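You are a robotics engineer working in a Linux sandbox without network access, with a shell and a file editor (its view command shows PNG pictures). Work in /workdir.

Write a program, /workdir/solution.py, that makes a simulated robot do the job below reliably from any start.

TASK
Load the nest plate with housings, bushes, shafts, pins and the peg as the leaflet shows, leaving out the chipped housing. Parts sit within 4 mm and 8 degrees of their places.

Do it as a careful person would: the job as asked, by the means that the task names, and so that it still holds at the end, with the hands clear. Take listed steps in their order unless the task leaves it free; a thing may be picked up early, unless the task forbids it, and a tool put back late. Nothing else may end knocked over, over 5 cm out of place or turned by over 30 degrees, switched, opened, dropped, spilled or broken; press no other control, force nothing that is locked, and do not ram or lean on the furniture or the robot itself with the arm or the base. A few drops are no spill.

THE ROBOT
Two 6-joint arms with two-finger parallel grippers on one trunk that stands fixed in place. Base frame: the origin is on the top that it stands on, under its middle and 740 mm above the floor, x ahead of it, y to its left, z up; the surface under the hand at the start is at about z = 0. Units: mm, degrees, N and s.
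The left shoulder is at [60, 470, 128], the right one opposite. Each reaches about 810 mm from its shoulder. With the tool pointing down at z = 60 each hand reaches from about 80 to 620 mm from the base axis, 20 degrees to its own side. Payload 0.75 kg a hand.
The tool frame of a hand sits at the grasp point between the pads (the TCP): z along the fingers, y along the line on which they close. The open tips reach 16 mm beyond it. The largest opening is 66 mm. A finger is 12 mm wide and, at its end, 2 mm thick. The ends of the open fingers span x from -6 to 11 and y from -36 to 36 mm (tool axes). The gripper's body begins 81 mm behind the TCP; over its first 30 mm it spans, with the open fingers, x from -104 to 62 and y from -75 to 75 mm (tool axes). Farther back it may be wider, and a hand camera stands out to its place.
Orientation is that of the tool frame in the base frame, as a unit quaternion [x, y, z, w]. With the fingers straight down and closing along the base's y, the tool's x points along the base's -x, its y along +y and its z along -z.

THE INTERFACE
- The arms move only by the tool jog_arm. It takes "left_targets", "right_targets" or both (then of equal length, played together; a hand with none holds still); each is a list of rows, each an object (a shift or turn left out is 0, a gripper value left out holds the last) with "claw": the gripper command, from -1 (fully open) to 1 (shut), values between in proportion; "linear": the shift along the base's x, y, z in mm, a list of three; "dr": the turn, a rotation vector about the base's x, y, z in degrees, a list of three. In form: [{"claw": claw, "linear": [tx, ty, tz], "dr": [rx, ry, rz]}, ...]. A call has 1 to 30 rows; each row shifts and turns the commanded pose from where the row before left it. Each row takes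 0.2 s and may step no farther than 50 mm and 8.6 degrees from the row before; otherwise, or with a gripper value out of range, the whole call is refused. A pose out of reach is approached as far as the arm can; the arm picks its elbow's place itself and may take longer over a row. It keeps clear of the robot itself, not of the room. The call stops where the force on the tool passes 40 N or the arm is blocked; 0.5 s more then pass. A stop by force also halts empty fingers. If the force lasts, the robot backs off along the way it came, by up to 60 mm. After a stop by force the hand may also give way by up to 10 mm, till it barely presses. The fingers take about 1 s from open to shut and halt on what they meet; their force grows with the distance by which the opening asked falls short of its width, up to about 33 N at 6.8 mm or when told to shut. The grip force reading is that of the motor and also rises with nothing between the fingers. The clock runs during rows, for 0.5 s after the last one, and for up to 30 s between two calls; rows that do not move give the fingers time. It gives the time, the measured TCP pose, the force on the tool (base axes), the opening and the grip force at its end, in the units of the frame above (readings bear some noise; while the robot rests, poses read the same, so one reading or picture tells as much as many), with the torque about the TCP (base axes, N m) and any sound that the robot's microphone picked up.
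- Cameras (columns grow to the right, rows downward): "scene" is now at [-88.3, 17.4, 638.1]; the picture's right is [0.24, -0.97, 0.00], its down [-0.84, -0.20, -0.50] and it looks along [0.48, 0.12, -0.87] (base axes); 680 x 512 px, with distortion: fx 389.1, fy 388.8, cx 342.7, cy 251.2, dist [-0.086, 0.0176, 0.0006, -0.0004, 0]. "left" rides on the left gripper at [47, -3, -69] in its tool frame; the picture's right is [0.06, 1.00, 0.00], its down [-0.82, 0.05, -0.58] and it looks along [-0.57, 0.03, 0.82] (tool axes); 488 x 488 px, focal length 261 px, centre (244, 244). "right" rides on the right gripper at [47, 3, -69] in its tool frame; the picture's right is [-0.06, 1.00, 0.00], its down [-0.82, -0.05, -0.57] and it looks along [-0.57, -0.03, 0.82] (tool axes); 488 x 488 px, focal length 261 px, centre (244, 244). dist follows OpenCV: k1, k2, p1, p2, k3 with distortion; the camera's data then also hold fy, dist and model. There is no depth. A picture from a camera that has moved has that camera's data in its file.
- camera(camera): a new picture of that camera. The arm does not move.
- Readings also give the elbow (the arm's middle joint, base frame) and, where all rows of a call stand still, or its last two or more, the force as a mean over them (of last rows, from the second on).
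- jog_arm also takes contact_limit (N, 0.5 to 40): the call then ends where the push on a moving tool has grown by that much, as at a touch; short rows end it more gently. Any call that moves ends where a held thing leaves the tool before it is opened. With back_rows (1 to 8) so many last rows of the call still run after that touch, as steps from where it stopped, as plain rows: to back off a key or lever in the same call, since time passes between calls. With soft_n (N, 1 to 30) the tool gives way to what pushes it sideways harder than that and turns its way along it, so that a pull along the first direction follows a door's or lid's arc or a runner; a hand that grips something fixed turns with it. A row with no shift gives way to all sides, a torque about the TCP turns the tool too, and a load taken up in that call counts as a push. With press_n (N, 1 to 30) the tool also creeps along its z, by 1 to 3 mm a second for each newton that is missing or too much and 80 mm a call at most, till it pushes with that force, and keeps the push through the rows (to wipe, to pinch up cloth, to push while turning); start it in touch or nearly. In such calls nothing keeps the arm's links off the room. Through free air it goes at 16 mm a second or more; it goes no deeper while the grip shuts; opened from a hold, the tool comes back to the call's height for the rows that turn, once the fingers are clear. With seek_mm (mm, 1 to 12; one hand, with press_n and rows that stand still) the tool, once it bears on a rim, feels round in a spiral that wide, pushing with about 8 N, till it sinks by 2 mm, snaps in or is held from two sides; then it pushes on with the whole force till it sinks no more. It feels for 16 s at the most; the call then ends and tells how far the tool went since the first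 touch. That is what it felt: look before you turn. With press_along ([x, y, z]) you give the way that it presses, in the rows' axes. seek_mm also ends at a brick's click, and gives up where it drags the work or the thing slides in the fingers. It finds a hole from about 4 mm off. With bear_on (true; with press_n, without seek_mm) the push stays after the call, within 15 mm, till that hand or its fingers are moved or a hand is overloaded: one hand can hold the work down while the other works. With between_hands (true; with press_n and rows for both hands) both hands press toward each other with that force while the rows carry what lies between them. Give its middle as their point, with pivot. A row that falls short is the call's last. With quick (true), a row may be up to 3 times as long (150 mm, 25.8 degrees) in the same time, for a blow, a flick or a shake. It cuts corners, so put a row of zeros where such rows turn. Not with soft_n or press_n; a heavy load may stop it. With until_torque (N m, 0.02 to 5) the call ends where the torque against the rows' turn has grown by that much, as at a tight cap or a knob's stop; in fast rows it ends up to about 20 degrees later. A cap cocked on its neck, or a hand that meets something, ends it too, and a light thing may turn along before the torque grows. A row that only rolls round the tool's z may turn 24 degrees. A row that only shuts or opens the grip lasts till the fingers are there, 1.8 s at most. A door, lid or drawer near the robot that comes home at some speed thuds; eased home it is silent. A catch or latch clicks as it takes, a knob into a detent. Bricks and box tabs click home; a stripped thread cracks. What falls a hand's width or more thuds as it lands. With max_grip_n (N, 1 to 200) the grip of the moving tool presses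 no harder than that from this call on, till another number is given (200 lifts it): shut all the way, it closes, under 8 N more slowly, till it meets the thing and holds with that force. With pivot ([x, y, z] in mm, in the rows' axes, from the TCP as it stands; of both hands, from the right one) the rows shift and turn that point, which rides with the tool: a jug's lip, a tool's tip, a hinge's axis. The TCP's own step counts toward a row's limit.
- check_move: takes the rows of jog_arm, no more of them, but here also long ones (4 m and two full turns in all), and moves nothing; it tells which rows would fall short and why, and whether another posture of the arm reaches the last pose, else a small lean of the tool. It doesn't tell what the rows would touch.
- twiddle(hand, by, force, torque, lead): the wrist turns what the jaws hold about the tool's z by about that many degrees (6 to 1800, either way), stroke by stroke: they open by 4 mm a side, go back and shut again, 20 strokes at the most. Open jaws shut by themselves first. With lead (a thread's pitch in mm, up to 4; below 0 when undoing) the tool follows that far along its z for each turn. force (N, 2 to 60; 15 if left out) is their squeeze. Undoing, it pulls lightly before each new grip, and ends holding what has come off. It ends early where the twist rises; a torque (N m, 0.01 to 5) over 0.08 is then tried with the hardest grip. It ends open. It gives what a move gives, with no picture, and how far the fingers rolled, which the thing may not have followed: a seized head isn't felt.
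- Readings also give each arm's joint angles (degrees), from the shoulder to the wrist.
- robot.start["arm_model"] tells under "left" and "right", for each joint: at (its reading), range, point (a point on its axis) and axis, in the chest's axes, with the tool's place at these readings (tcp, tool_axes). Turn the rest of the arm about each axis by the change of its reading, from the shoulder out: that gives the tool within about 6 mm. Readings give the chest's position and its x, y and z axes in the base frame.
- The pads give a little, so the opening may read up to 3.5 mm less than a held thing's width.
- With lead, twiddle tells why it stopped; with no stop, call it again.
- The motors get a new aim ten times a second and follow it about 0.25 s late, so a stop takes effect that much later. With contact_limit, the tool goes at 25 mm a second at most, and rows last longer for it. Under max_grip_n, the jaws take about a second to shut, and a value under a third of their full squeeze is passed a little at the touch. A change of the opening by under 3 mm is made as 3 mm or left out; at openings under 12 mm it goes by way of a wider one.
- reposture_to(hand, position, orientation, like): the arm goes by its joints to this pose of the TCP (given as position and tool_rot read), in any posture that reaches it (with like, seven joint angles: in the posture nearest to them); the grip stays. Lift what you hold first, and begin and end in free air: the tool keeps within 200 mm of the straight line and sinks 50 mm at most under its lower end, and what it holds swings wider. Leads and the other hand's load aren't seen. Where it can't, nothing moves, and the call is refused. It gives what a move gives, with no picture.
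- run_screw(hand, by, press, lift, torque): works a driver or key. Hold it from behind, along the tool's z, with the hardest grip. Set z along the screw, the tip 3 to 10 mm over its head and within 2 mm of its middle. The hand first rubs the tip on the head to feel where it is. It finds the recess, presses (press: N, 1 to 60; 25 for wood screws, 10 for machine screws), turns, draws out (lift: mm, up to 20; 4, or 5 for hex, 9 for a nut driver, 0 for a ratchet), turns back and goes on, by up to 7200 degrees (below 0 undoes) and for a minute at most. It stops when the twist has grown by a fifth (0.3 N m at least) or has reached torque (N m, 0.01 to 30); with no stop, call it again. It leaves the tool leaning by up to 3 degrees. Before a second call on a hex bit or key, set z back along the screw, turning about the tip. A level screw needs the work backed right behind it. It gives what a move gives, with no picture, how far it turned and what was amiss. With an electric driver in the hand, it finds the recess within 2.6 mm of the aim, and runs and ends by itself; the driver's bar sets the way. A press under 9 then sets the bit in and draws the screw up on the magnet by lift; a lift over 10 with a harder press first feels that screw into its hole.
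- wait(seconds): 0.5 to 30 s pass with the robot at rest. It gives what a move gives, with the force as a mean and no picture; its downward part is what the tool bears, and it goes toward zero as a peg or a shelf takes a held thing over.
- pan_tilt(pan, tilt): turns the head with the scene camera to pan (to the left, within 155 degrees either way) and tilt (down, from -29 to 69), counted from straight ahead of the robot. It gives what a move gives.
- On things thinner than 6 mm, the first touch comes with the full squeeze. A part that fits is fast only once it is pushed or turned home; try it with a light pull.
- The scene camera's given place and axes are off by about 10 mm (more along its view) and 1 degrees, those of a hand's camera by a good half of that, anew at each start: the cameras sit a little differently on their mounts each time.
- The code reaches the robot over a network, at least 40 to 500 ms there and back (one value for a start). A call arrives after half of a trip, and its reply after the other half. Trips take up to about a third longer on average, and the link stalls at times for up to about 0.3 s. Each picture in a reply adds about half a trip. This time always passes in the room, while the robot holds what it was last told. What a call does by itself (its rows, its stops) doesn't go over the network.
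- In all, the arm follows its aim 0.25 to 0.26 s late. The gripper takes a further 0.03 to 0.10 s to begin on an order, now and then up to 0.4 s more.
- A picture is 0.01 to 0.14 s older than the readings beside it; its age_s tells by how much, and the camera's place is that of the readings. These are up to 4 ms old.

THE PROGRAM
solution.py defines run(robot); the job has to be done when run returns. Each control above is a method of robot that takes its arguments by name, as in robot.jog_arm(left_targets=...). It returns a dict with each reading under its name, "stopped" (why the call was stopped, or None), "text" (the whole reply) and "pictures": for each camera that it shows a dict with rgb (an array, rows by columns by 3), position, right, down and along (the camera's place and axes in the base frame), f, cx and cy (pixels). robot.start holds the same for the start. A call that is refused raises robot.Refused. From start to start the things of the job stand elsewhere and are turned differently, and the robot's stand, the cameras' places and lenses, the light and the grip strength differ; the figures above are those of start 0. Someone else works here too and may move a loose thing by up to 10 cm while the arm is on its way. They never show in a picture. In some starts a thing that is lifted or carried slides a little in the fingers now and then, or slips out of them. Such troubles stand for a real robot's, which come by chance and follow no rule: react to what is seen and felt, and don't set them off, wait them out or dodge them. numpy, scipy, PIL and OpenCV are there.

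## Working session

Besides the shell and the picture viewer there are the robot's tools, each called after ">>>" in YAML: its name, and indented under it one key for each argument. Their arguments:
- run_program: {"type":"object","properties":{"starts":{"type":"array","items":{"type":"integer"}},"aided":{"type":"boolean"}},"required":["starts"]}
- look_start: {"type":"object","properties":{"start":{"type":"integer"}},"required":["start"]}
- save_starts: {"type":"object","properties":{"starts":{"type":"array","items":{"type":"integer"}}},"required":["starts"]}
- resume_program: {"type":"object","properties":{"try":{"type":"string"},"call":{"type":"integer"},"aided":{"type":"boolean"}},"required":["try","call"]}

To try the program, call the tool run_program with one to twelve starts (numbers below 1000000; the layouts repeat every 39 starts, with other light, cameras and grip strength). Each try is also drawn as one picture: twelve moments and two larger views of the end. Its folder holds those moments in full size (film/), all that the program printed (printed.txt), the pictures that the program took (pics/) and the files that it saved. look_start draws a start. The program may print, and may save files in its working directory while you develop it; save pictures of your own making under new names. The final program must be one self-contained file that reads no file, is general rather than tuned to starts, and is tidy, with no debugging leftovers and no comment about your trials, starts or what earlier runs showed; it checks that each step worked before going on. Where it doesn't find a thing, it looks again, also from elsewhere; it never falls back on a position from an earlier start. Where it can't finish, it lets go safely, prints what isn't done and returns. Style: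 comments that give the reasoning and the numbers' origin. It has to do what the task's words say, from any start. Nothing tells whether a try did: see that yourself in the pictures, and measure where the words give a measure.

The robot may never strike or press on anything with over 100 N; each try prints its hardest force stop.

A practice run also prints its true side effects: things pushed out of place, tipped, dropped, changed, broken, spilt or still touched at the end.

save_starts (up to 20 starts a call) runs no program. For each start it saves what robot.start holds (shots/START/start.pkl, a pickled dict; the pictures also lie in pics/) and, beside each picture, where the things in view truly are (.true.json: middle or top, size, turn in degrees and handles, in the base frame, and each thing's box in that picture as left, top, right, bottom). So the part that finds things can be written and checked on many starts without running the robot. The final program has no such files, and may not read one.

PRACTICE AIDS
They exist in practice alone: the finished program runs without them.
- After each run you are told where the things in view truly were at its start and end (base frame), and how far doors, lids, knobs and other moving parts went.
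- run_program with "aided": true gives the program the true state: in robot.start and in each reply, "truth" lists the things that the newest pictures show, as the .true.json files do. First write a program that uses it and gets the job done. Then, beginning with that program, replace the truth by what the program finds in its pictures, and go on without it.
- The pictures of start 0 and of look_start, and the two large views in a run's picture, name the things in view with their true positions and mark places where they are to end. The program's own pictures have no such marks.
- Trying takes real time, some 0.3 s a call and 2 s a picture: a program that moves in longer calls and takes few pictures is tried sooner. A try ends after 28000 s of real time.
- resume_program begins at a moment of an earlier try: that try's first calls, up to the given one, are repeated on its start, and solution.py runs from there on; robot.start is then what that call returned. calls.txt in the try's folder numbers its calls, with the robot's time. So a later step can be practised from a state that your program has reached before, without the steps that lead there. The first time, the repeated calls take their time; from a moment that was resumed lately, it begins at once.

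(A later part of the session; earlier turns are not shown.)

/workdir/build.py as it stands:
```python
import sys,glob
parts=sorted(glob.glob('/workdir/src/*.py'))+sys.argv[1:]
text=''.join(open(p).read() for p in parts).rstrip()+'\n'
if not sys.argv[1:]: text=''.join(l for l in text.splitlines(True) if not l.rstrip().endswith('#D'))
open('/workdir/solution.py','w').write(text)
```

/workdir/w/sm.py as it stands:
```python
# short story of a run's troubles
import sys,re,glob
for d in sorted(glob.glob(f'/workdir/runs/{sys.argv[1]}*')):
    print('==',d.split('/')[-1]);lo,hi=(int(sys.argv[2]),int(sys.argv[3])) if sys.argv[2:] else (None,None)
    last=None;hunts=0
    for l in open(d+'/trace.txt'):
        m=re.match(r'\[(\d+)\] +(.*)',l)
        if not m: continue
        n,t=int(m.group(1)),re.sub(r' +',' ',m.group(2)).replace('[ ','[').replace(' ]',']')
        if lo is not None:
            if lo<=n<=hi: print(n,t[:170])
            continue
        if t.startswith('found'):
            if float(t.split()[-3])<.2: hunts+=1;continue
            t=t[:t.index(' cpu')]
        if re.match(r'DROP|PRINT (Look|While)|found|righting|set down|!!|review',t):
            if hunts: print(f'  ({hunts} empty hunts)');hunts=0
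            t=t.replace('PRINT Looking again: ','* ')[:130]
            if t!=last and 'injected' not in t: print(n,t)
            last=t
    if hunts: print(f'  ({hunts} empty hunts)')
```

```bash
cd /workdir && cat w/t30.py; cat /tmp/cmp.py; python3 /tmp/cmp.py 2>&1 | tail -60
```

```text
# all shaft hunts (real) and shaft searches in other hunts' views (phantoms), with frames, for offline study
exec(open('/workdir/w/recs.py').read())
import os,re
from multiprocessing import Pool
def one(a):
    name,i,real=a;R=Rec(name);h=pickle.load(open(R.dir+'/hunts.pkl','rb'))[i]
    arms,B=restore(h['state']);views=[R.view(n) for n in h['views']]
    t=B.find_astray(views,SHAFT,h['spot'])
    return name,i,real,t.frame,t.rating
if __name__=='__main__':
    jobs=[('032_start322',i,False) for i in (7,8,10,11,14,22,24,28,30,31,41,42,43,51)]
    for d in sorted(sum([glob.glob(f'/workdir/runs/{r}_start*') for r in ('026','027','028','030','032')],[])):
        H=pickle.load(open(d+'/hunts.pkl','rb'))
        jobs+=[(os.path.basename(d),i,True) for i,h in enumerate(H) if h['kind']=='shaft']
    print(len(jobs),flush=True)
    pickle.dump(Pool(2).map(one,jobs,1),open('/tmp/t30.pkl','wb'))
import pickle,numpy as np
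A,B=(pickle.load(open(f'/tmp/{n}.pkl','rb')) for n in ('t30_old','t30'))
mid=lambda f:(f[:3,3]+33*f[:3,2]).round()
for a,b in zip(A,B):
    if not a[2] or abs(a[4]-b[4])>0.05 or np.linalg.norm(mid(a[3])-mid(b[3]))>3: print(a[:3],mid(a[3]),round(a[4],2),'->',mid(b[3]),round(b[4],2))
('032_start322', 7, False) [342.   6.  38.] 0.2 -> [346.  -7.  43.] 0.08
('032_start322', 8, False) [395. 172.  24.] 0.26 -> [395. 115.  28.] 0.01
('032_start322', 10, False) [238. 181.  24.] 0.62 -> [363. 128.  59.] 0.3
('032_start322', 11, False) [ 466. -188.   14.] 0.2 -> [ 0.  0. 33.] 0.0
('032_start322', 14, False) [239. 178.  23.] 0.65 -> [237. 176.  23.] 0.3
('032_start322', 22, False) [ 435. -133.   45.] 0.29 -> [354.   8.  42.] 0.06
('032_start322', 24, False) [ 475. -162.   25.] 0.22 -> [ 457. -160.   31.] 0.51
('032_start322', 28, False) [238.  98.  22.] 0.67 -> [237. 100.  22.] 0.26
('032_start322', 30, False) [394. 267.  23.] 0.63 -> [394. 267.  23.] 0.42
('032_start322', 31, False) [240. 268.  22.] 0.6 -> [238. 236.  22.] 0.17
('032_start322', 41, False) [354.  -6.  36.] 0.2 -> [346.  -9.  36.] 0.02
('032_start322', 42, False) [ 465. -164.    8.] 0.16 -> [ 0.  0. 33.] 0.0
('032_start322', 43, False) [237. 225.  23.] 0.35 -> [237. 225.  23.] 0.33
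('032_start322', 51, False) [-78. 519.   9.] 0.6 -> [-77. 518.   8.] 0.0
('026_start214', 8, True) [ 464. -188.   46.] 0.6 -> [ 372. -151.   28.] 0.0
('026_start214', 9, True) [ 472. -168.   20.] 0.1 -> [ 371. -144.   29.] 0.0
('026_start214', 12, True) [ 503. -171.    9.] 0.07 -> [401. -32.  30.] 0.17
('026_start214', 14, True) [352.   7.  39.] 0.29 -> [358.  -2.  44.] 0.15
('026_start214', 15, True) [ 471. -137.   30.] 0.29 -> [368.  95.  43.] 0.1
('027_start243', 1, True) [316.  -7.  45.] 0.17 -> [316.  -7.  45.] 0.05
('028_start304', 3, True) [ 305. -216.   10.] 0.69 -> [ 305. -216.   10.] 0.56
('028_start306', 3, True) [ 189. -153.   28.] 0.84 -> [ 189. -153.   28.] 0.68
('028_start308', 3, True) [ 209. -263.   33.] 0.54 -> [ 209. -263.   33.] 0.46
('028_start311', 5, True) [280.  90.  24.] 0.77 -> [280.  90.  24.] 0.66
('032_start324', 0, True) [ 422. -201.    9.] 0.61 -> [ 421. -200.    9.] 0.53
('032_start330', 5, True) [ 509. -233.   12.] 0.0 -> [ 242. -377.   34.] 0.31
('032_start331', 1, True) [321. 153.  23.] 0.7 -> [321. 153.  24.] 0.58
```

```bash
cd /workdir && sed -e "s/^_HAZ=.*;_DROPS/_HAZ={'green housing':0,'blue housing':0,'bush':0,'shaft':.03,'pin':0,'peg':0};_DROPS/" w/drop.py > w/drop_shaft.py && head -3 w/drop_shaft.py && cp -r src /tmp/src_034 && python3 build.py w/rec.py w/drop_shaft.py && python3 -c "import ast;ast.parse(open('solution.py').read())"
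```

```text
# dev only: let parts go on purpose, to practise the recovery
_HAZ={'green housing':0,'blue housing':0,'bush':0,'shaft':.03,'pin':0,'peg':0};_DROPS=[]
_rng=np.random.default_rng(int(time.time()*1e6)%2**31)
```

>>> run_program:
  starts: [334,335,336,337,338,339,340,341,342,343,344,345]
  aided: true

```text
start 334: the program ran to its end; ended at 1051 s after 555 calls; force stops 0; side effects: none; picture: runs/034_start334/film.png
truly, at the start (base frame, mm): printed housing middle [203.0, 323.0, 10.0], turned 78.0 degrees; printed housing middle [43.0, 265.0, 12.0], turned 46.0 degrees; flanged bush middle [352.0, -402.0, 11.0], turned -131.0 degrees; steel shaft middle [198.0, -309.0, 38.0], turned -90.0 degrees; thick pin middle [366.0, -273.0, 29.0], turned -56.0 degrees; printed housing middle [289.0, 282.0, 10.0], turned -115.0 degrees; printed housing middle [121.0, 90.0, 12.0], turned 45.0 degrees; flanged bush middle [322.0, -482.0, 11.0], turned -101.0 degrees; steel shaft middle [198.0, -365.0, 38.0], turned -90.0 degrees; thick pin middle [519.0, -339.0, 29.0], turned -105.0 degrees; printed housing middle [553.0, 255.0, 10.0], turned 69.0 degrees; printed housing middle [427.0, 394.0, 12.0], turned -49.0 degrees; flanged bush middle [433.0, 1.0, 11.0], turned -168.0 degrees; steel shaft middle [198.0, -421.0, 38.0], turned -90.0 degrees; thick pin middle [121.0, -253.0, 29.0], turned 10.0 degrees; ready peg middle [387.0, -203.0, 17.0], turned -62.0 degrees
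truly, at the end (base frame, mm): printed housing middle [233.0, 28.0, 24.0], turned 90.0 degrees; printed housing middle [233.0, 113.0, 26.0], turned 90.0 degrees; flanged bush middle [319.0, -56.0, 31.0], turned -92.0 degrees; steel shaft middle [319.0, -56.0, 47.0], turned -74.0 degrees; thick pin middle [232.0, -57.0, 43.0], turned -26.0 degrees; printed housing middle [318.0, 111.0, 24.0], turned -90.0 degrees; printed housing middle [318.0, 28.0, 26.0], turned 90.0 degrees; flanged bush middle [234.0, 29.0, 31.0], turned -25.0 degrees; steel shaft middle [318.0, 110.0, 47.0], turned -50.0 degrees; thick pin middle [233.0, 113.0, 43.0], turned -47.0 degrees; printed housing middle [319.0, -57.0, 24.0], turned 90.0 degrees; printed housing middle [232.0, -57.0, 26.0], turned -90.0 degrees; flanged bush middle [318.0, 110.0, 31.0], turned 177.0 degrees; steel shaft middle [234.0, 29.0, 47.0], turned -60.0 degrees; thick pin middle [319.0, 29.0, 43.0], turned -4.0 degrees; ready peg middle [318.0, -132.0, 35.0], turned -32.0 degrees
[555] The plate is loaded.

start 335: the program ran to its end; ended at 1588 s after 642 calls; force stops 0; side effects: none; picture: runs/034_start335/film.png
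truly, at the start (base frame, mm): printed housing middle [163.0, 115.0, 10.0], turned 35.0 degrees; printed housing middle [216.0, 476.0, 12.0], turned 3.0 degrees; flanged bush middle [461.0, 75.0, 11.0], turned -21.0 degrees; steel shaft middle [317.0, -129.0, 38.0], turned -90.0 degrees; thick pin middle [346.0, -307.0, 29.0], turned 179.0 degrees; printed housing middle [198.0, 281.0, 10.0], turned 126.0 degrees; printed housing middle [315.0, 403.0, 12.0], turned -37.0 degrees; flanged bush middle [404.0, -325.0, 11.0], turned 94.0 degrees; steel shaft middle [316.0, -185.0, 38.0], turned -90.0 degrees; thick pin middle [149.0, -69.0, 29.0], turned -151.0 degrees; printed housing middle [322.0, 696.0, 10.0], turned -160.0 degrees; printed housing middle [467.0, 528.0, 12.0], turned -154.0 degrees; flanged bush middle [164.0, -307.0, 11.0], turned 111.0 degrees; steel shaft middle [316.0, -241.0, 38.0], turned -90.0 degrees; thick pin middle [297.0, -66.0, 29.0], turned -16.0 degrees; ready peg middle [549.0, -85.0, 17.0], turned 64.0 degrees
truly, at the end (base frame, mm): printed housing middle [367.0, 261.0, 24.0], turned 90.0 degrees; printed housing middle [86.0, 52.0, 12.0], turned -180.0 degrees; flanged bush middle [461.0, 75.0, 11.0], turned -21.0 degrees; steel shaft middle [317.0, -129.0, 38.0], turned -90.0 degrees; thick pin middle [346.0, -307.0, 29.0], turned 179.0 degrees; printed housing middle [368.0, 91.0, 24.0], turned 90.0 degrees; printed housing middle [283.0, 261.0, 26.0], turned -90.0 degrees; flanged bush middle [404.0, -325.0, 11.0], turned 94.0 degrees; steel shaft middle [316.0, -185.0, 38.0], turned -90.0 degrees; thick pin middle [149.0, -69.0, 29.0], turned -151.0 degrees; printed housing middle [283.0, 178.0, 24.0], turned 90.0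 degrees; printed housing middle [369.0, 176.0, 26.0], turned 89.0 degrees; flanged bush middle [164.0, -307.0, 11.0], turned 111.0 degrees; steel shaft middle [316.0, -241.0, 38.0], turned -90.0 degrees; thick pin middle [297.0, -66.0, 29.0], turned -16.0 degrees; ready peg middle [549.0, -85.0, 17.0], turned 64.0 degrees
[642] Not done: no blue housing is seated in B3.
[642] Not done: no bush is seated in A1.
[642] Not done: no bush is seated in A3.
[642] Not done: no bush is seated in B2.
[642] Not done: no shaft is seated in A1.
[642] Not done: no shaft is seated in A3.
[642] Not done: no shaft is seated in B2.
[642] Not done: no pin is seated in A2.
[642] Not done: no pin is seated in B1.
[642] Not done: no pin is seated in B3.
[642] Not done: no peg is seated in READY.

start 336: the program ran to its end; ended at 1293 s after 638 calls; force stops 0; side effects: none; picture: runs/034_start336/film.png
truly, at the start (base frame, mm): printed housing middle [283.0, 314.0, 10.0], turned 114.0 degrees; printed housing middle [325.0, 528.0, 12.0], turned -97.0 degrees; flanged bush middle [120.0, -305.0, 11.0], turned 35.0 degrees; steel shaft middle [238.0, -165.0, 38.0], turned -105.0 degrees; thick pin middle [158.0, -61.0, 29.0], turned 10.0 degrees; printed housing middle [46.0, 326.0, 10.0], turned 40.0 degrees; printed housing middle [388.0, 415.0, 12.0], turned 0.0 degrees; flanged bush middle [359.0, -295.0, 11.0], turned -138.0 degrees; steel shaft middle [224.0, -219.0, 38.0], turned -105.0 degrees; thick pin middle [308.0, -376.0, 29.0], turned 13.0 degrees; printed housing middle [492.0, 188.0, 12.0], turned 95.0 degrees; flanged bush middle [521.0, -346.0, 11.0], turned 25.0 degrees; steel shaft middle [209.0, -273.0, 38.0], turned -105.0 degrees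; thick pin middle [444.0, -65.0, 29.0], turned -86.0 degrees; ready peg middle [309.0, -454.0, 17.0], turned -176.0 degrees; pin stand middle [248.0, -225.0, 10.0], turned -105.0 degrees
truly, at the end (base frame, mm): printed housing middle [368.0, 162.0, 24.0], turned 90.0 degrees; printed housing middle [367.0, 78.0, 26.0], turned -90.0 degrees; flanged bush middle [367.0, 162.0, 31.0], turned 111.0 degrees; steel shaft middle [367.0, 163.0, 47.0], turned -75.0 degrees; thick pin middle [367.0, 78.0, 43.0], turned 39.0 degrees; printed housing middle [369.0, -9.0, 24.0], turned 90.0 degrees; printed housing middle [283.0, -9.0, 26.0], turned -90.0 degrees; flanged bush middle [283.0, 76.0, 31.0], turned -96.0 degrees; steel shaft middle [283.0, 76.0, 47.0], turned -119.0 degrees; thick pin middle [282.0, -9.0, 43.0], turned 59.0 degrees; printed housing middle [282.0, 76.0, 24.0], turned -90.0 degrees; printed housing middle [283.0, 161.0, 26.0], turned 90.0 degrees; flanged bush middle [370.0, -8.0, 31.0], turned 73.0 degrees; steel shaft middle [370.0, -8.0, 47.0], turned -104.0 degrees; thick pin middle [284.0, 161.0, 43.0], turned -87.0 degrees; ready peg middle [368.0, -82.0, 35.0], turned -132.0 degrees
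[638] The plate is loaded.

start 337: the program ran to its end; ended at 1104 s after 537 calls; force stops 0; side effects: none; picture: runs/034_start337/film.png
truly, at the start (base frame, mm): printed housing middle [320.0, 146.0, 10.0], turned 15.0 degrees; printed housing middle [81.0, 257.0, 12.0], turned -65.0 degrees; flanged bush middle [126.0, -144.0, 11.0], turned 135.0 degrees; steel shaft middle [197.0, -316.0, 38.0], turned -74.0 degrees; thick pin middle [553.0, -343.0, 29.0], turned 81.0 degrees; printed housing middle [356.0, 257.0, 10.0], turned -120.0 degrees; printed housing middle [382.0, 363.0, 12.0], turned -123.0 degrees; flanged bush middle [470.0, -168.0, 11.0], turned -77.0 degrees; steel shaft middle [212.0, -370.0, 38.0], turned -74.0 degrees; thick pin middle [356.0, -514.0, 29.0], turned 86.0 degrees; printed housing middle [515.0, 306.0, 10.0], turned -97.0 degrees; printed housing middle [89.0, 100.0, 12.0], turned 142.0 degrees; flanged bush middle [395.0, -254.0, 11.0], turned -128.0 degrees; steel shaft middle [227.0, -424.0, 38.0], turned -74.0 degrees; thick pin middle [496.0, -243.0, 29.0], turned 145.0 degrees; ready peg middle [417.0, -331.0, 17.0], turned 19.0 degrees
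truly, at the end (base frame, mm): printed housing middle [369.0, -107.0, 24.0], turned -90.0 degrees; printed housing middle [367.0, -24.0, 26.0], turned -90.0 degrees; flanged bush middle [369.0, -107.0, 31.0], turned 105.0 degrees; steel shaft middle [369.0, 61.0, 47.0], turned 17.0 degrees; thick pin middle [367.0, -24.0, 43.0], turned 112.0 degrees; printed housing middle [368.0, 61.0, 24.0], turned -90.0 degrees; printed housing middle [281.0, 62.0, 26.0], turned -90.0 degrees; flanged bush middle [369.0, 61.0, 31.0], turned -44.0 degrees; steel shaft middle [283.0, -24.0, 47.0], turned -74.0 degrees; thick pin middle [282.0, -106.0, 43.0], turned 132.0 degrees; printed housing middle [282.0, -23.0, 24.0], turned -89.0 degrees; printed housing middle [282.0, -107.0, 26.0], turned 90.0 degrees; flanged bush middle [283.0, -23.0, 31.0], turned -158.0 degrees; steel shaft middle [369.0, -107.0, 47.0], turned -53.0 degrees; thick pin middle [281.0, 62.0, 43.0], turned 179.0 degrees; ready peg middle [368.0, -182.0, 35.0], turned 51.0 degrees
[537] The plate is loaded.

start 338: the program ran to its end; ended at 832 s after 476 calls; force stops 0; side effects: none; picture: runs/034_start338/film.png
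truly, at the start (base frame, mm): printed housing middle [484.0, 296.0, 10.0], turned 33.0 degrees; printed housing middle [191.0, 389.0, 12.0], turned 124.0 degrees; flanged bush middle [135.0, 74.0, 11.0], turned 160.0 degrees; steel shaft middle [171.0, -169.0, 38.0], turned -101.0 degrees; thick pin middle [90.0, -312.0, 29.0], turned 88.0 degrees; printed housing middle [128.0, 276.0, 10.0], turned 146.0 degrees; printed housing middle [296.0, 406.0, 12.0], turned -137.0 degrees; flanged bush middle [321.0, -327.0, 11.0], turned -108.0 degrees; steel shaft middle [161.0, -224.0, 38.0], turned -101.0 degrees; thick pin middle [198.0, -368.0, 29.0], turned -12.0 degrees; printed housing middle [231.0, 287.0, 10.0], turned -160.0 degrees; printed housing middle [343.0, 594.0, 12.0], turned 176.0 degrees; flanged bush middle [405.0, -361.0, 11.0], turned -178.0 degrees; steel shaft middle [151.0, -279.0, 38.0], turned -101.0 degrees; thick pin middle [408.0, -129.0, 29.0], turned 91.0 degrees; ready peg middle [382.0, -9.0, 17.0], turned -11.0 degrees
truly, at the end (base frame, mm): printed housing middle [319.0, -9.0, 24.0], turned -90.0 degrees; printed housing middle [232.0, -8.0, 26.0], turned -90.0 degrees; flanged bush middle [318.0, 163.0, 31.0], turned -141.0 degrees; steel shaft middle [318.0, 163.0, 47.0], turned -64.0 degrees; thick pin middle [232.0, -8.0, 43.0], turned 103.0 degrees; printed housing middle [233.0, 76.0, 24.0], turned 90.0 degrees; printed housing middle [233.0, 162.0, 26.0], turned 90.0 degrees; flanged bush middle [234.0, 76.0, 31.0], turned -50.0 degrees; steel shaft middle [234.0, 76.0, 47.0], turned -101.0 degrees; thick pin middle [320.0, 78.0, 43.0], turned -89.0 degrees; printed housing middle [318.0, 163.0, 24.0], turned -90.0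 degrees; printed housing middle [319.0, 78.0, 26.0], turned 90.0 degrees; flanged bush middle [319.0, -9.0, 31.0], turned -134.0 degrees; steel shaft middle [319.0, -8.0, 47.0], turned -101.0 degrees; thick pin middle [232.0, 162.0, 43.0], turned 106.0 degrees; ready peg middle [318.0, -82.0, 35.0], turned 49.0 degrees
[476] The plate is loaded.

start 339: the program ran to its end; ended at 973 s after 552 calls; force stops 0; side effects: none; picture: runs/034_start339/film.png
truly, at the start (base frame, mm): printed housing middle [539.0, 287.0, 10.0], turned 83.0 degrees; printed housing middle [332.0, 337.0, 12.0], turned -84.0 degrees; flanged bush middle [563.0, -461.0, 11.0], turned 40.0 degrees; steel shaft middle [344.0, -275.0, 38.0], turned -88.0 degrees; thick pin middle [339.0, -473.0, 29.0], turned 59.0 degrees; printed housing middle [197.0, 408.0, 10.0], turned -103.0 degrees; printed housing middle [488.0, -53.0, 12.0], turned -144.0 degrees; flanged bush middle [104.0, -194.0, 11.0], turned 11.0 degrees; steel shaft middle [347.0, -331.0, 38.0], turned -88.0 degrees; thick pin middle [96.0, -256.0, 29.0], turned 48.0 degrees; printed housing middle [473.0, 72.0, 10.0], turned -171.0 degrees; printed housing middle [107.0, 262.0, 12.0], turned 39.0 degrees; flanged bush middle [313.0, -530.0, 11.0], turned 152.0 degrees; steel shaft middle [349.0, -387.0, 38.0], turned -88.0 degrees; thick pin middle [221.0, -156.0, 29.0], turned -28.0 degrees; ready peg middle [481.0, -201.0, 17.0], turned 31.0 degrees
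truly, at the end (base frame, mm): printed housing middle [367.0, 61.0, 24.0], turned 90.0 degrees; printed housing middle [369.0, -23.0, 26.0], turned -90.0 degrees; flanged bush middle [366.0, 60.0, 31.0], turned 100.0 degrees; steel shaft middle [281.0, -25.0, 47.0], turned -80.0 degrees; thick pin middle [282.0, 61.0, 43.0], turned 134.0 degrees; printed housing middle [367.0, -109.0, 24.0], turned 90.0 degrees; printed housing middle [283.0, -107.0, 26.0], turned -90.0 degrees; flanged bush middle [368.0, -109.0, 31.0], turned -49.0 degrees; steel shaft middle [368.0, -109.0, 47.0], turned -87.0 degrees; thick pin middle [369.0, -23.0, 43.0], turned 32.0 degrees; printed housing middle [281.0, -24.0, 24.0], turned 90.0 degrees; printed housing middle [282.0, 61.0, 26.0], turned 90.0 degrees; flanged bush middle [281.0, -25.0, 31.0], turned -178.0 degrees; steel shaft middle [366.0, 60.0, 47.0], turned -41.0 degrees; thick pin middle [283.0, -107.0, 43.0], turned 31.0 degrees; ready peg middle [368.0, -182.0, 35.0], turned 17.0 degrees
[552] The plate is loaded.

start 340: the program ran to its end; ended at 980 s after 541 calls; force stops 0; side effects: none; picture: runs/034_start340/film.png
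truly, at the start (base frame, mm): printed housing middle [560.0, 317.0, 10.0], turned 101.0 degrees; printed housing middle [118.0, 257.0, 12.0], turned -173.0 degrees; flanged bush middle [459.0, -122.0, 11.0], turned -59.0 degrees; steel shaft middle [270.0, -319.0, 38.0], turned -90.0 degrees; thick pin middle [140.0, -171.0, 29.0], turned -34.0 degrees; printed housing middle [464.0, 71.0, 10.0], turned -77.0 degrees; printed housing middle [267.0, 407.0, 12.0], turned 176.0 degrees; flanged bush middle [399.0, -401.0, 11.0], turned -60.0 degrees; steel shaft middle [270.0, -375.0, 38.0], turned -90.0 degrees; thick pin middle [449.0, -175.0, 29.0], turned 6.0 degrees; printed housing middle [342.0, 310.0, 10.0], turned 91.0 degrees; printed housing middle [421.0, 438.0, 12.0], turned 117.0 degrees; flanged bush middle [200.0, -258.0, 11.0], turned -68.0 degrees; steel shaft middle [270.0, -431.0, 38.0], turned -90.0 degrees; thick pin middle [131.0, -317.0, 29.0], turned 52.0 degrees; ready peg middle [593.0, -307.0, 17.0], turned 111.0 degrees
truly, at the end (base frame, mm): printed housing middle [283.0, -24.0, 24.0], turned 90.0 degrees; printed housing middle [283.0, 61.0, 26.0], turned -90.0 degrees; flanged bush middle [368.0, -110.0, 31.0], turned -74.0 degrees; steel shaft middle [284.0, -24.0, 47.0], turned -61.0 degrees; thick pin middle [283.0, 61.0, 43.0], turned -50.0 degrees; printed housing middle [368.0, -109.0, 24.0], turned -90.0 degrees; printed housing middle [367.0, -23.0, 26.0], turned 90.0 degrees; flanged bush middle [283.0, -25.0, 31.0], turned 15.0 degrees; steel shaft middle [367.0, -110.0, 47.0], turned -91.0 degrees; thick pin middle [367.0, -23.0, 43.0], turned 35.0 degrees; printed housing middle [368.0, 61.0, 24.0], turned 90.0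 degrees; printed housing middle [283.0, -108.0, 26.0], turned 90.0 degrees; flanged bush middle [368.0, 60.0, 31.0], turned -70.0 degrees; steel shaft middle [368.0, 60.0, 47.0], turned 5.0 degrees; thick pin middle [284.0, -108.0, 43.0], turned 37.0 degrees; ready peg middle [368.0, -182.0, 35.0], turned 79.0 degrees
[541] The plate is loaded.

start 341: the program ran to its end; ended at 1124 s after 653 calls; force stops 0; side effects: none; picture: runs/034_start341/film.png
truly, at the start (base frame, mm): printed housing middle [301.0, 297.0, 10.0], turned 73.0 degrees; printed housing middle [188.0, 402.0, 12.0], turned 89.0 degrees; flanged bush middle [456.0, -7.0, 11.0], turned 97.0 degrees; steel shaft middle [309.0, -230.0, 38.0], turned -79.0 degrees; thick pin middle [243.0, -446.0, 29.0], turned 155.0 degrees; printed housing middle [108.0, 191.0, 10.0], turned 97.0 degrees; printed housing middle [534.0, 512.0, 12.0], turned 151.0 degrees; flanged bush middle [492.0, -86.0, 11.0], turned -46.0 degrees; steel shaft middle [319.0, -285.0, 38.0], turned -79.0 degrees; thick pin middle [71.0, -297.0, 29.0], turned 120.0 degrees; printed housing middle [387.0, 420.0, 10.0], turned -155.0 degrees; printed housing middle [329.0, 531.0, 12.0], turned -108.0 degrees; flanged bush middle [75.0, -185.0, 11.0], turned 71.0 degrees; steel shaft middle [330.0, -340.0, 38.0], turned -79.0 degrees; thick pin middle [216.0, -207.0, 29.0], turned 109.0 degrees; ready peg middle [558.0, -276.0, 17.0], turned -109.0 degrees
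truly, at the end (base frame, mm): 
[653] The plate is loaded.

start 342: the program ran to its end; ended at 1110 s after 519 calls; force stops 0; side effects: none; picture: runs/034_start342/film.png
truly, at the start (base frame, mm): printed housing middle [140.0, -57.0, 10.0], turned 106.0 degrees; printed housing middle [509.0, 356.0, 12.0], turned 90.0 degrees; flanged bush middle [84.0, 58.0, 11.0], turned -33.0 degrees; steel shaft middle [235.0, -236.0, 38.0], turned -87.0 degrees; thick pin middle [120.0, -133.0, 29.0], turned -18.0 degrees; printed housing middle [376.0, 388.0, 10.0], turned -17.0 degrees; printed housing middle [331.0, 502.0, 12.0], turned 135.0 degrees; flanged bush middle [427.0, -118.0, 11.0], turned 36.0 degrees; steel shaft middle [237.0, -292.0, 38.0], turned -87.0 degrees; thick pin middle [385.0, -397.0, 29.0], turned -59.0 degrees; printed housing middle [132.0, 249.0, 10.0], turned 41.0 degrees; printed housing middle [40.0, 304.0, 12.0], turned 177.0 degrees; flanged bush middle [109.0, -287.0, 11.0], turned -104.0 degrees; steel shaft middle [240.0, -348.0, 38.0], turned -87.0 degrees; thick pin middle [388.0, -188.0, 29.0], turned -36.0 degrees; ready peg middle [260.0, -130.0, 17.0], turned 177.0 degrees
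truly, at the end (base frame, mm): printed housing middle [318.0, -7.0, 24.0], turned 90.0 degrees; printed housing middle [233.0, 161.0, 26.0], turned 90.0 degrees; flanged bush middle [318.0, 163.0, 31.0], turned -91.0 degrees; steel shaft middle [318.0, 163.0, 47.0], turned -16.0 degrees; thick pin middle [232.0, 161.0, 43.0], turned 13.0 degrees; printed housing middle [231.0, 76.0, 24.0], turned -90.0 degrees; printed housing middle [233.0, -9.0, 26.0], turned 90.0 degrees; flanged bush middle [231.0, 75.0, 31.0], turned 64.0 degrees; steel shaft middle [318.0, -7.0, 47.0], turned -71.0 degrees; thick pin middle [317.0, 76.0, 43.0], turned -13.0 degrees; printed housing middle [318.0, 163.0, 24.0], turned 90.0 degrees; printed housing middle [317.0, 76.0, 26.0], turned 90.0 degrees; flanged bush middle [318.0, -6.0, 31.0], turned -118.0 degrees; steel shaft middle [231.0, 75.0, 47.0], turned -42.0 degrees; thick pin middle [233.0, -9.0, 43.0], turned -5.0 degrees; ready peg middle [318.0, -82.0, 35.0], turned 148.0 degrees
[519] The plate is loaded.

start 343: the program ran to its end; ended at 786 s after 474 calls; force stops 0; side effects: none; picture: runs/034_start343/film.png
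truly, at the start (base frame, mm): printed housing middle [361.0, 353.0, 10.0], turned 154.0 degrees; printed housing middle [297.0, 238.0, 12.0], turned -28.0 degrees; flanged bush middle [162.0, -315.0, 11.0], turned -46.0 degrees; steel shaft middle [345.0, -253.0, 38.0], turned -94.0 degrees; thick pin middle [221.0, 16.0, 29.0], turned 149.0 degrees; printed housing middle [398.0, 542.0, 10.0], turned 15.0 degrees; printed housing middle [171.0, 257.0, 12.0], turned 59.0 degrees; flanged bush middle [552.0, -307.0, 11.0], turned 145.0 degrees; steel shaft middle [341.0, -308.0, 38.0], turned -94.0 degrees; thick pin middle [210.0, -438.0, 29.0], turned -140.0 degrees; printed housing middle [234.0, 403.0, 10.0], turned -120.0 degrees; printed housing middle [585.0, 256.0, 12.0], turned 11.0 degrees; flanged bush middle [137.0, -238.0, 11.0], turned -45.0 degrees; steel shaft middle [337.0, -364.0, 38.0], turned -94.0 degrees; thick pin middle [101.0, -94.0, 29.0], turned 101.0 degrees; ready peg middle [459.0, -51.0, 17.0], turned 47.0 degrees
truly, at the end (base frame, mm): printed housing middle [369.0, -59.0, 24.0], turned 90.0 degrees; printed housing middle [282.0, 111.0, 26.0], turned -90.0 degrees; flanged bush middle [370.0, -60.0, 31.0], turned -44.0 degrees; steel shaft middle [283.0, 28.0, 47.0], turned -80.0 degrees; thick pin middle [281.0, 111.0, 43.0], turned 90.0 degrees; printed housing middle [283.0, 28.0, 24.0], turned -90.0 degrees; printed housing middle [368.0, 26.0, 26.0], turned 90.0 degrees; flanged bush middle [370.0, 111.0, 31.0], turned -169.0 degrees; steel shaft middle [370.0, -60.0, 47.0], turned -136.0 degrees; thick pin middle [283.0, -58.0, 43.0], turned -96.0 degrees; printed housing middle [369.0, 111.0, 24.0], turned -90.0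 degrees; printed housing middle [283.0, -58.0, 26.0], turned -90.0 degrees; flanged bush middle [283.0, 28.0, 31.0], turned -75.0 degrees; steel shaft middle [370.0, 111.0, 47.0], turned -49.0 degrees; thick pin middle [369.0, 26.0, 43.0], turned 131.0 degrees; ready peg middle [369.0, -132.0, 35.0], turned 47.0 degrees
[474] The plate is loaded.

start 344: the program ran to its end; ended at 860 s after 493 calls; force stops 0; side effects: none; picture: runs/034_start344/film.png
truly, at the start (base frame, mm): printed housing middle [447.0, 130.0, 10.0], turned -11.0 degrees; printed housing middle [473.0, 565.0, 12.0], turned 8.0 degrees; flanged bush middle [285.0, -103.0, 11.0], turned -30.0 degrees; steel shaft middle [220.0, -169.0, 38.0], turned -90.0 degrees; thick pin middle [355.0, -225.0, 29.0], turned -126.0 degrees; printed housing middle [96.0, 286.0, 10.0], turned 13.0 degrees; printed housing middle [312.0, 396.0, 12.0], turned 20.0 degrees; flanged bush middle [23.0, -122.0, 11.0], turned -46.0 degrees; steel shaft middle [220.0, -225.0, 38.0], turned -90.0 degrees; thick pin middle [340.0, -306.0, 29.0], turned -109.0 degrees; printed housing middle [440.0, 428.0, 10.0], turned -166.0 degrees; printed housing middle [277.0, 493.0, 12.0], turned 20.0 degrees; flanged bush middle [252.0, -404.0, 11.0], turned -103.0 degrees; steel shaft middle [220.0, -281.0, 38.0], turned -90.0 degrees; thick pin middle [516.0, -182.0, 29.0], turned -41.0 degrees; ready peg middle [403.0, 66.0, 17.0], turned 139.0 degrees
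truly, at the end (base frame, mm): printed housing middle [233.0, 127.0, 24.0], turned -90.0 degrees; printed housing middle [233.0, 212.0, 26.0], turned -90.0 degrees; flanged bush middle [317.0, 214.0, 31.0], turned -1.0 degrees; steel shaft middle [317.0, 214.0, 47.0], turned -59.0 degrees; thick pin middle [234.0, 41.0, 43.0], turned -96.0 degrees; printed housing middle [317.0, 213.0, 24.0], turned 90.0 degrees; printed housing middle [233.0, 41.0, 26.0], turned -90.0 degrees; flanged bush middle [234.0, 127.0, 31.0], turned -90.0 degrees; steel shaft middle [319.0, 40.0, 47.0], turned -106.0 degrees; thick pin middle [232.0, 212.0, 43.0], turned -20.0 degrees; printed housing middle [319.0, 41.0, 24.0], turned 90.0 degrees; printed housing middle [319.0, 126.0, 26.0], turned -90.0 degrees; flanged bush middle [319.0, 40.0, 31.0], turned -90.0 degrees; steel shaft middle [233.0, 127.0, 47.0], turned -74.0 degrees; thick pin middle [320.0, 126.0, 43.0], turned 5.0 degrees; ready peg middle [318.0, -32.0, 35.0], turned 139.0 degrees
[493] The plate is loaded.

start 345: the program ran to its end; ended at 813 s after 492 calls; force stops 0; side effects: none; picture: runs/034_start345/film.png
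truly, at the start (base frame, mm): printed housing middle [146.0, 312.0, 10.0], turned -104.0 degrees; printed housing middle [141.0, 168.0, 12.0], turned -107.0 degrees; flanged bush middle [459.0, 94.0, 11.0], turned 92.0 degrees; steel shaft middle [189.0, -129.0, 38.0], turned -64.0 degrees; thick pin middle [475.0, 170.0, 29.0], turned 116.0 degrees; printed housing middle [279.0, 401.0, 10.0], turned 44.0 degrees; printed housing middle [607.0, 514.0, 12.0], turned -42.0 degrees; flanged bush middle [590.0, -166.0, 11.0], turned -1.0 degrees; steel shaft middle [213.0, -180.0, 38.0], turned -64.0 degrees; thick pin middle [607.0, -223.0, 29.0], turned 179.0 degrees; printed housing middle [501.0, 474.0, 10.0], turned -11.0 degrees; printed housing middle [351.0, 539.0, 12.0], turned 18.0 degrees; flanged bush middle [392.0, -88.0, 11.0], turned -165.0 degrees; steel shaft middle [238.0, -230.0, 38.0], turned -64.0 degrees; thick pin middle [421.0, -157.0, 29.0], turned 23.0 degrees; ready peg middle [468.0, -98.0, 17.0], turned -32.0 degrees
truly, at the end (base frame, mm): printed housing middle [367.0, 91.0, 24.0], turned -90.0 degrees; printed housing middle [368.0, 177.0, 26.0], turned -91.0 degrees; flanged bush middle [283.0, 177.0, 31.0], turned 46.0 degrees; steel shaft middle [370.0, 262.0, 47.0], turned -17.0 degrees; thick pin middle [284.0, 263.0, 43.0], turned 101.0 degrees; printed housing middle [369.0, 262.0, 24.0], turned 90.0 degrees; printed housing middle [283.0, 263.0, 26.0], turned -90.0 degrees; flanged bush middle [367.0, 91.0, 31.0], turned 59.0 degrees; steel shaft middle [283.0, 177.0, 47.0], turned -18.0 degrees; thick pin middle [283.0, 90.0, 43.0], turned -137.0 degrees; printed housing middle [283.0, 177.0, 24.0], turned -90.0 degrees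; printed housing middle [283.0, 91.0, 26.0], turned -90.0 degrees; flanged bush middle [370.0, 262.0, 31.0], turned -137.0 degrees; steel shaft middle [367.0, 91.0, 47.0], turned -60.0 degrees; thick pin middle [369.0, 177.0, 43.0], turned 83.0 degrees; ready peg middle [368.0, 18.0, 35.0], turned -17.0 degrees
[492] The plate is loaded.
```

```bash
cd /workdir && python3 w/sm.py 034_start335 && python3 w/sm.py 034 | grep -v "^  (" | head -150
```

```text
== 034_start335
83 * a chipped housing stays where it is.
165 !! jog_arm stopped in row 5 (left hand): the held thing left the tool; the commanded pose is now the measured one []
165 * stopped in row 5 (left hand): the held thing left the tool.
173 found [309.9 74.3 25.8] lean 179.65 0.93
179 review 3
179 righting blue housing 2.77 left [462. -58.4 40.4 -135.8 -39.8] [393.2 -74.1 37.3 -105.9 50.]
197 set down [0.2 1.2 -28.9] 89.75 0.00
203 found [124.9 89.9 11.5] lean 179.97 0.98
203 righting blue housing 2.74 left [387. -79.1 24. 79.6 -40.] [426. -76.5 37.3 -103.5 50.]
221 set down [-2.4 3.4 -29.5] 90.18 0.00
227 found [104.8 56.2 11.6] lean 179.78 0.98
233 found [104.9 56.3 11.5] lean 179.91 0.98
233 righting blue housing 2.75 left [417.2 -82.7 24.1 82.8 -40.2] [444. -80.3 37.3 -99.7 50.]
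251 set down [3.5 0.9 -29.5] 90.25 0.00
257 found [86. 31.2 11.6] lean 179.60 1.00
257 righting blue housing 2.75 left [440.2 -85.5 24.1 85.1 -40.3] [445.8 -80.2 37.3 -99.8 50.]
275 set down [0.1 -0.7 -29.7] 88.88 0.00
281 found [92.8 33. 11.6] lean 179.67 1.00
281 righting blue housing 2.77 left [438.9 -84.6 24.1 84.7 -40.3] [426.8 -78.9 37.3 -101.1 50.]
299 set down [2.6 1.7 -29.8] 89.17 0.00
305 found [92.6 51.3 11.6] lean 179.54 0.99
305 righting blue housing 2.77 left [420.7 -84.4 24.1 84.5 -40.5] [426.9 -78.8 37.3 -101.2 50.]
323 set down [2.4 1.2 -29.5] 89.64 0.00
329 found [94. 51.3 11.6] lean 179.78 0.98
329 righting blue housing 2.77 left [420.9 -84.2 24.1 83.8 -40.2] [427.1 -78.6 37.3 -101.4 50.]
347 set down [-0.2 1.4 -29.8] 91.01 0.00
353 found [99.6 48.7 11.6] lean 179.80 0.99
353 righting blue housing 2.79 left [424. -83.5 24. 83.6 -40.2] [408.1 -77.4 37.3 -102.6 50.]
371 set down [1.7 -1.7 -29.4] 88.87 0.00
377 found [90.4 72.3 11.6] lean 179.73 0.98
383 found [90.6 72.6 11.7] lean 179.37 0.99
383 righting blue housing 2.77 left [399.1 -84.4 24.2 85.1 -39.9] [427. -78.8 37.3 -101.2 50.]
401 set down [1.1 2.8 -29.6] 89.44 0.00
407 found [89.7 53.2 11.6] lean 179.65 0.99
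413 found [89.8 53.3 11.6] lean 179.55 0.97
413 righting blue housing 2.78 left [418.7 -84.8 24.1 84.3 -40.3] [426.6 -79.1 37.3 -100.9 50.]
431 set down [-3.4 1.3 -29.6] 89.09 0.00
437 found [90.9 51.9 11.7] lean 179.48 0.99
437 righting blue housing 2.77 left [420.1 -84.6 24.1 83.8 -40.5] [426.7 -79. 37.3 -101. 50.]
455 set down [0.8 0.5 -29.4] 88.52 0.00
461 found [91.1 53.2 11.6] lean 179.59 0.98
467 found [91.2 53.7 11.7] lean 179.41 0.97
467 righting blue housing 2.77 left [418.8 -84.6 24.1 83.7 -40.4] [426.8 -79. 37.3 -101. 50.]
485 set down [-3. 0.2 -30.4] 91.91 0.00
491 found [93.5 52.4 11.7] lean 179.47 0.99
491 righting blue housing 2.77 left [419.6 -84.3 24.1 84.8 -40.4] [427.1 -78.7 37.3 -101.3 50.]
509 set down [-3.7 -1.5 -30.2] 91.65 0.00
515 found [94.1 52.3 11.6] lean 179.69 0.99
515 righting blue housing 2.77 left [420. -84.2 24.1 83.3 -40.3] [427.1 -78.6 37.3 -101.4 50.]
533 set down [-4.1 0.8 -30.] 90.71 0.00
539 found [90.7 52.4 11.6] lean 179.69 0.99
539 righting blue housing 2.77 left [419.4 -84.6 24.1 84.7 -40.3] [426.7 -79. 37.3 -101. 50.]
557 set down [1.9 0.1 -29.5] 90.28 0.00
563 found [91.7 50.8 11.5] lean 179.84 0.99
563 righting blue housing 2.77 left [421.2 -84.5 24. 84.3 -40.1] [426.8 -78.9 37.3 -101.1 50.]
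581 set down [2.7 1.6 -29.4] 90.11 0.00
587 found [92.6 52.2 11.6] lean 179.59 1.00
587 righting blue housing 2.77 left [420. -84.4 24.1 83.6 -40.4] [426.9 -78.8 37.3 -101.2 50.]
605 set down [-4. 0.3 -29.8] 88.79 0.00
611 found [94.3 51.5 11.6] lean 179.70 1.00
611 righting blue housing 2.77 left [420.8 -84.2 24.1 83.6 -40.3] [427.1 -78.6 37.3 -101.4 50.]
629 set down [0.1 2.2 -29.9] 92.46 0.00
635 found [90.1 51.7 11.5] lean 179.86 0.98
641 found [90.2 52.2 11.6] lean 179.70 0.99
== 034_start334
84 * a chipped housing stays where it is.
261 DROP shaft [230.2 27.9 92.3] 0.00
269 found [265.5 -10.6 22.6] lean 90.74 0.73
275 found [265.1 -10.3 22.7] lean 89.10 0.60
281 review 3
288 righting shaft 2.68 right [490.2 65.2 31.3 -154.1 -40.7] [412.7 82.9 47.4 127.1 50.]
307 set down [0.1 -0.3 -0.2] 0.79 1.00
480 review 3
490 * a peg may be standing on its head.
496 found [384.8 -204.7 17.] lean 0.00 0.99
528 review 3
541 found [315.9 108.4 47.4] lean 2.30 0.80
547 review 3
== 034_start335
83 * a chipped housing stays where it is.
165 !! jog_arm stopped in row 5 (left hand): the held thing left the tool; the commanded pose is now the measured one []
165 * stopped in row 5 (left hand): the held thing left the tool.
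173 found [309.9 74.3 25.8] lean 179.65 0.93
179 review 3
179 righting blue housing 2.77 left [462. -58.4 40.4 -135.8 -39.8] [393.2 -74.1 37.3 -105.9 50.]
197 set down [0.2 1.2 -28.9] 89.75 0.00
203 found [124.9 89.9 11.5] lean 179.97 0.98
203 righting blue housing 2.74 left [387. -79.1 24. 79.6 -40.] [426. -76.5 37.3 -103.5 50.]
221 set down [-2.4 3.4 -29.5] 90.18 0.00
227 found [104.8 56.2 11.6] lean 179.78 0.98
233 found [104.9 56.3 11.5] lean 179.91 0.98
233 righting blue housing 2.75 left [417.2 -82.7 24.1 82.8 -40.2] [444. -80.3 37.3 -99.7 50.]
251 set down [3.5 0.9 -29.5] 90.25 0.00
257 found [86. 31.2 11.6] lean 179.60 1.00
257 righting blue housing 2.75 left [440.2 -85.5 24.1 85.1 -40.3] [445.8 -80.2 37.3 -99.8 50.]
275 set down [0.1 -0.7 -29.7] 88.88 0.00
281 found [92.8 33. 11.6] lean 179.67 1.00
281 righting blue housing 2.77 left [438.9 -84.6 24.1 84.7 -40.3] [426.8 -78.9 37.3 -101.1 50.]
299 set down [2.6 1.7 -29.8] 89.17 0.00
305 found [92.6 51.3 11.6] lean 179.54 0.99
305 righting blue housing 2.77 left [420.7 -84.4 24.1 84.5 -40.5] [426.9 -78.8 37.3 -101.2 50.]
323 set down [2.4 1.2 -29.5] 89.64 0.00
329 found [94. 51.3 11.6] lean 179.78 0.98
329 righting blue housing 2.77 left [420.9 -84.2 24.1 83.8 -40.2] [427.1 -78.6 37.3 -101.4 50.]
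347 set down [-0.2 1.4 -29.8] 91.01 0.00
353 found [99.6 48.7 11.6] lean 179.80 0.99
353 righting blue housing 2.79 left [424. -83.5 24. 83.6 -40.2] [408.1 -77.4 37.3 -102.6 50.]
371 set down [1.7 -1.7 -29.4] 88.87 0.00
377 found [90.4 72.3 11.6] lean 179.73 0.98
383 found [90.6 72.6 11.7] lean 179.37 0.99
383 righting blue housing 2.77 left [399.1 -84.4 24.2 85.1 -39.9] [427. -78.8 37.3 -101.2 50.]
401 set down [1.1 2.8 -29.6] 89.44 0.00
407 found [89.7 53.2 11.6] lean 179.65 0.99
413 found [89.8 53.3 11.6] lean 179.55 0.97
413 righting blue housing 2.78 left [418.7 -84.8 24.1 84.3 -40.3] [426.6 -79.1 37.3 -100.9 50.]
431 set down [-3.4 1.3 -29.6] 89.09 0.00
437 found [90.9 51.9 11.7] lean 179.48 0.99
437 righting blue housing 2.77 left [420.1 -84.6 24.1 83.8 -40.5] [426.7 -79. 37.3 -101. 50.]
455 set down [0.8 0.5 -29.4] 88.52 0.00
461 found [91.1 53.2 11.6] lean 179.59 0.98
467 found [91.2 53.7 11.7] lean 179.41 0.97
467 righting blue housing 2.77 left [418.8 -84.6 24.1 83.7 -40.4] [426.8 -79. 37.3 -101. 50.]
485 set down [-3. 0.2 -30.4] 91.91 0.00
491 found [93.5 52.4 11.7] lean 179.47 0.99
491 righting blue housing 2.77 left [419.6 -84.3 24.1 84.8 -40.4] [427.1 -78.7 37.3 -101.3 50.]
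509 set down [-3.7 -1.5 -30.2] 91.65 0.00
515 found [94.1 52.3 11.6] lean 179.69 0.99
515 righting blue housing 2.77 left [420. -84.2 24.1 83.3 -40.3] [427.1 -78.6 37.3 -101.4 50.]
533 set down [-4.1 0.8 -30.] 90.71 0.00
539 found [90.7 52.4 11.6] lean 179.69 0.99
539 righting blue housing 2.77 left [419.4 -84.6 24.1 84.7 -40.3] [426.7 -79. 37.3 -101. 50.]
557 set down [1.9 0.1 -29.5] 90.28 0.00
563 found [91.7 50.8 11.5] lean 179.84 0.99
563 righting blue housing 2.77 left [421.2 -84.5 24. 84.3 -40.1] [426.8 -78.9 37.3 -101.1 50.]
581 set down [2.7 1.6 -29.4] 90.11 0.00
587 found [92.6 52.2 11.6] lean 179.59 1.00
587 righting blue housing 2.77 left [420. -84.4 24.1 83.6 -40.4] [426.9 -78.8 37.3 -101.2 50.]
605 set down [-4. 0.3 -29.8] 88.79 0.00
611 found [94.3 51.5 11.6] lean 179.70 1.00
611 righting blue housing 2.77 left [420.8 -84.2 24.1 83.6 -40.3] [427.1 -78.6 37.3 -101.4 50.]
629 set down [0.1 2.2 -29.9] 92.46 0.00
635 found [90.1 51.7 11.5] lean 179.86 0.98
641 found [90.2 52.2 11.6] lean 179.70 0.99
== 034_start336
36 * a chipped housing stays where it is.
97 set down [-4. -0.6 -3.1] 0.08 0.96
245 set down [-0.1 -0. 0.2] 0.12 0.80
278 DROP shaft [228.5 -215.3 59.7] 0.00
286 found [228.4 -213.5 33.] lean 0.00 0.83
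293 review 3
383 * a pin is not where it was.
514 found [590.6 281.4 12.9] lean 89.19 0.26
520 found [589.8 290.6 16.9] lean 99.73 0.35
564 found [448.6 -62.8 28.5] lean 0.00 0.62
570 found [449.8 -63.2 28.5] lean 0.00 0.77
604 review 3
== 034_start337
62 * a green housing has gone from under the hand.
69 found [466.2 397.7 10.] lean 0.00 0.88
75 found [466.8 397.5 10.] lean 0.00 0.91
82 review 3
108 * a chipped housing stays where it is.
127 set down [0.4 -0.1 -1.7] 0.42 0.96
246 * a bush may be standing on its head.
252 found [396.7 -249.9 11.] lean 0.00 0.89
309 DROP shaft [307.1 -83.9 92.6] 0.00
317 found [325.6 -184.2 47.2] lean 0.37 0.85
323 found [325.7 -183.5 47.2] lean 0.06 0.92
329 review 3
== 034_start338
36 * a chipped housing stays where it is.
174 * a bush may be standing on its head.
180 found [142.9 71.9 11.] lean 0.00 0.87
233 * a bush has gone from under the hand.
240 found [383.3 -267.4 11.] lean 0.00 0.89
246 found [383.4 -268.1 11.] lean 0.00 0.91
253 review 3
337 DROP shaft [324.9 166.5 55.7] 0.00
351 review 3
== 034_start339
36 * a chipped housing stays where it is.
85 * a green housing has gone from under the hand.
92 found [181.3 324.5 10.] lean 0.00 0.75
98 found [182.6 324.1 10.] lean 0.00 0.91
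105 review 3
203 * a bush may be standing on its head.
209 found [101.9 -193.9 11.] lean 0.00 0.84
298 DROP shaft [277. -23.2 54.3] 0.00
312 review 3
460 * a peg may be standing on its head.
466 found [479.2 -197.9 17.1] lean 179.68 1.00
466 righting peg 2.79 right [503.5 33.9 14.4 64.2 -40.] [486.2 26.1 19.3 -101.1 50.]
484 set down [0. 0. -11.1] 93.03 0.00
490 found [498.2 -252. 11.5] lean 92.46 0.98
490 righting peg 2.72 right [486.3 24.5 14.2 -99.7 -42.5] [454.9 28.3 33.4 106.7 50.]
509 set down [-0.5 0.5 -0.1] 0.23 0.00
516 found [458.2 -252.6 17.] lean 0.00 1.00
544 review 3
== 034_start340
36 * a chipped housing stays where it is.
180 * a bush may be standing on its head.
186 found [394.9 -403.1 11.] lean 0.00 0.88
294 DROP shaft [322.7 -116.8 94.3] 0.00
302 found [303.9 -242.7 8.3] lean 90.54 0.79
308 found [304.8 -241.8 8.2] lean 89.55 0.94
314 review 3
321 righting shaft 0.49 right [317.5 43.5 17.2 -9.9 -9.6] [387.4 28.5 17.1 -73.5 -10.]
339 set down [0.5 1.5 -8.3] 90.06 0.09
345 found [412.2 -298.6 8.4] lean 90.65 1.00
345 righting shaft 2.65 right [396.5 24. 15.9 -69.3 -39.4] [385.5 28.2 47.5 -118.2 50.]
362 set down [0.5 0.1 0.1] 0.11 1.00
491 review 3
== 034_start341
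57 * a chipped housing stays where it is.
```

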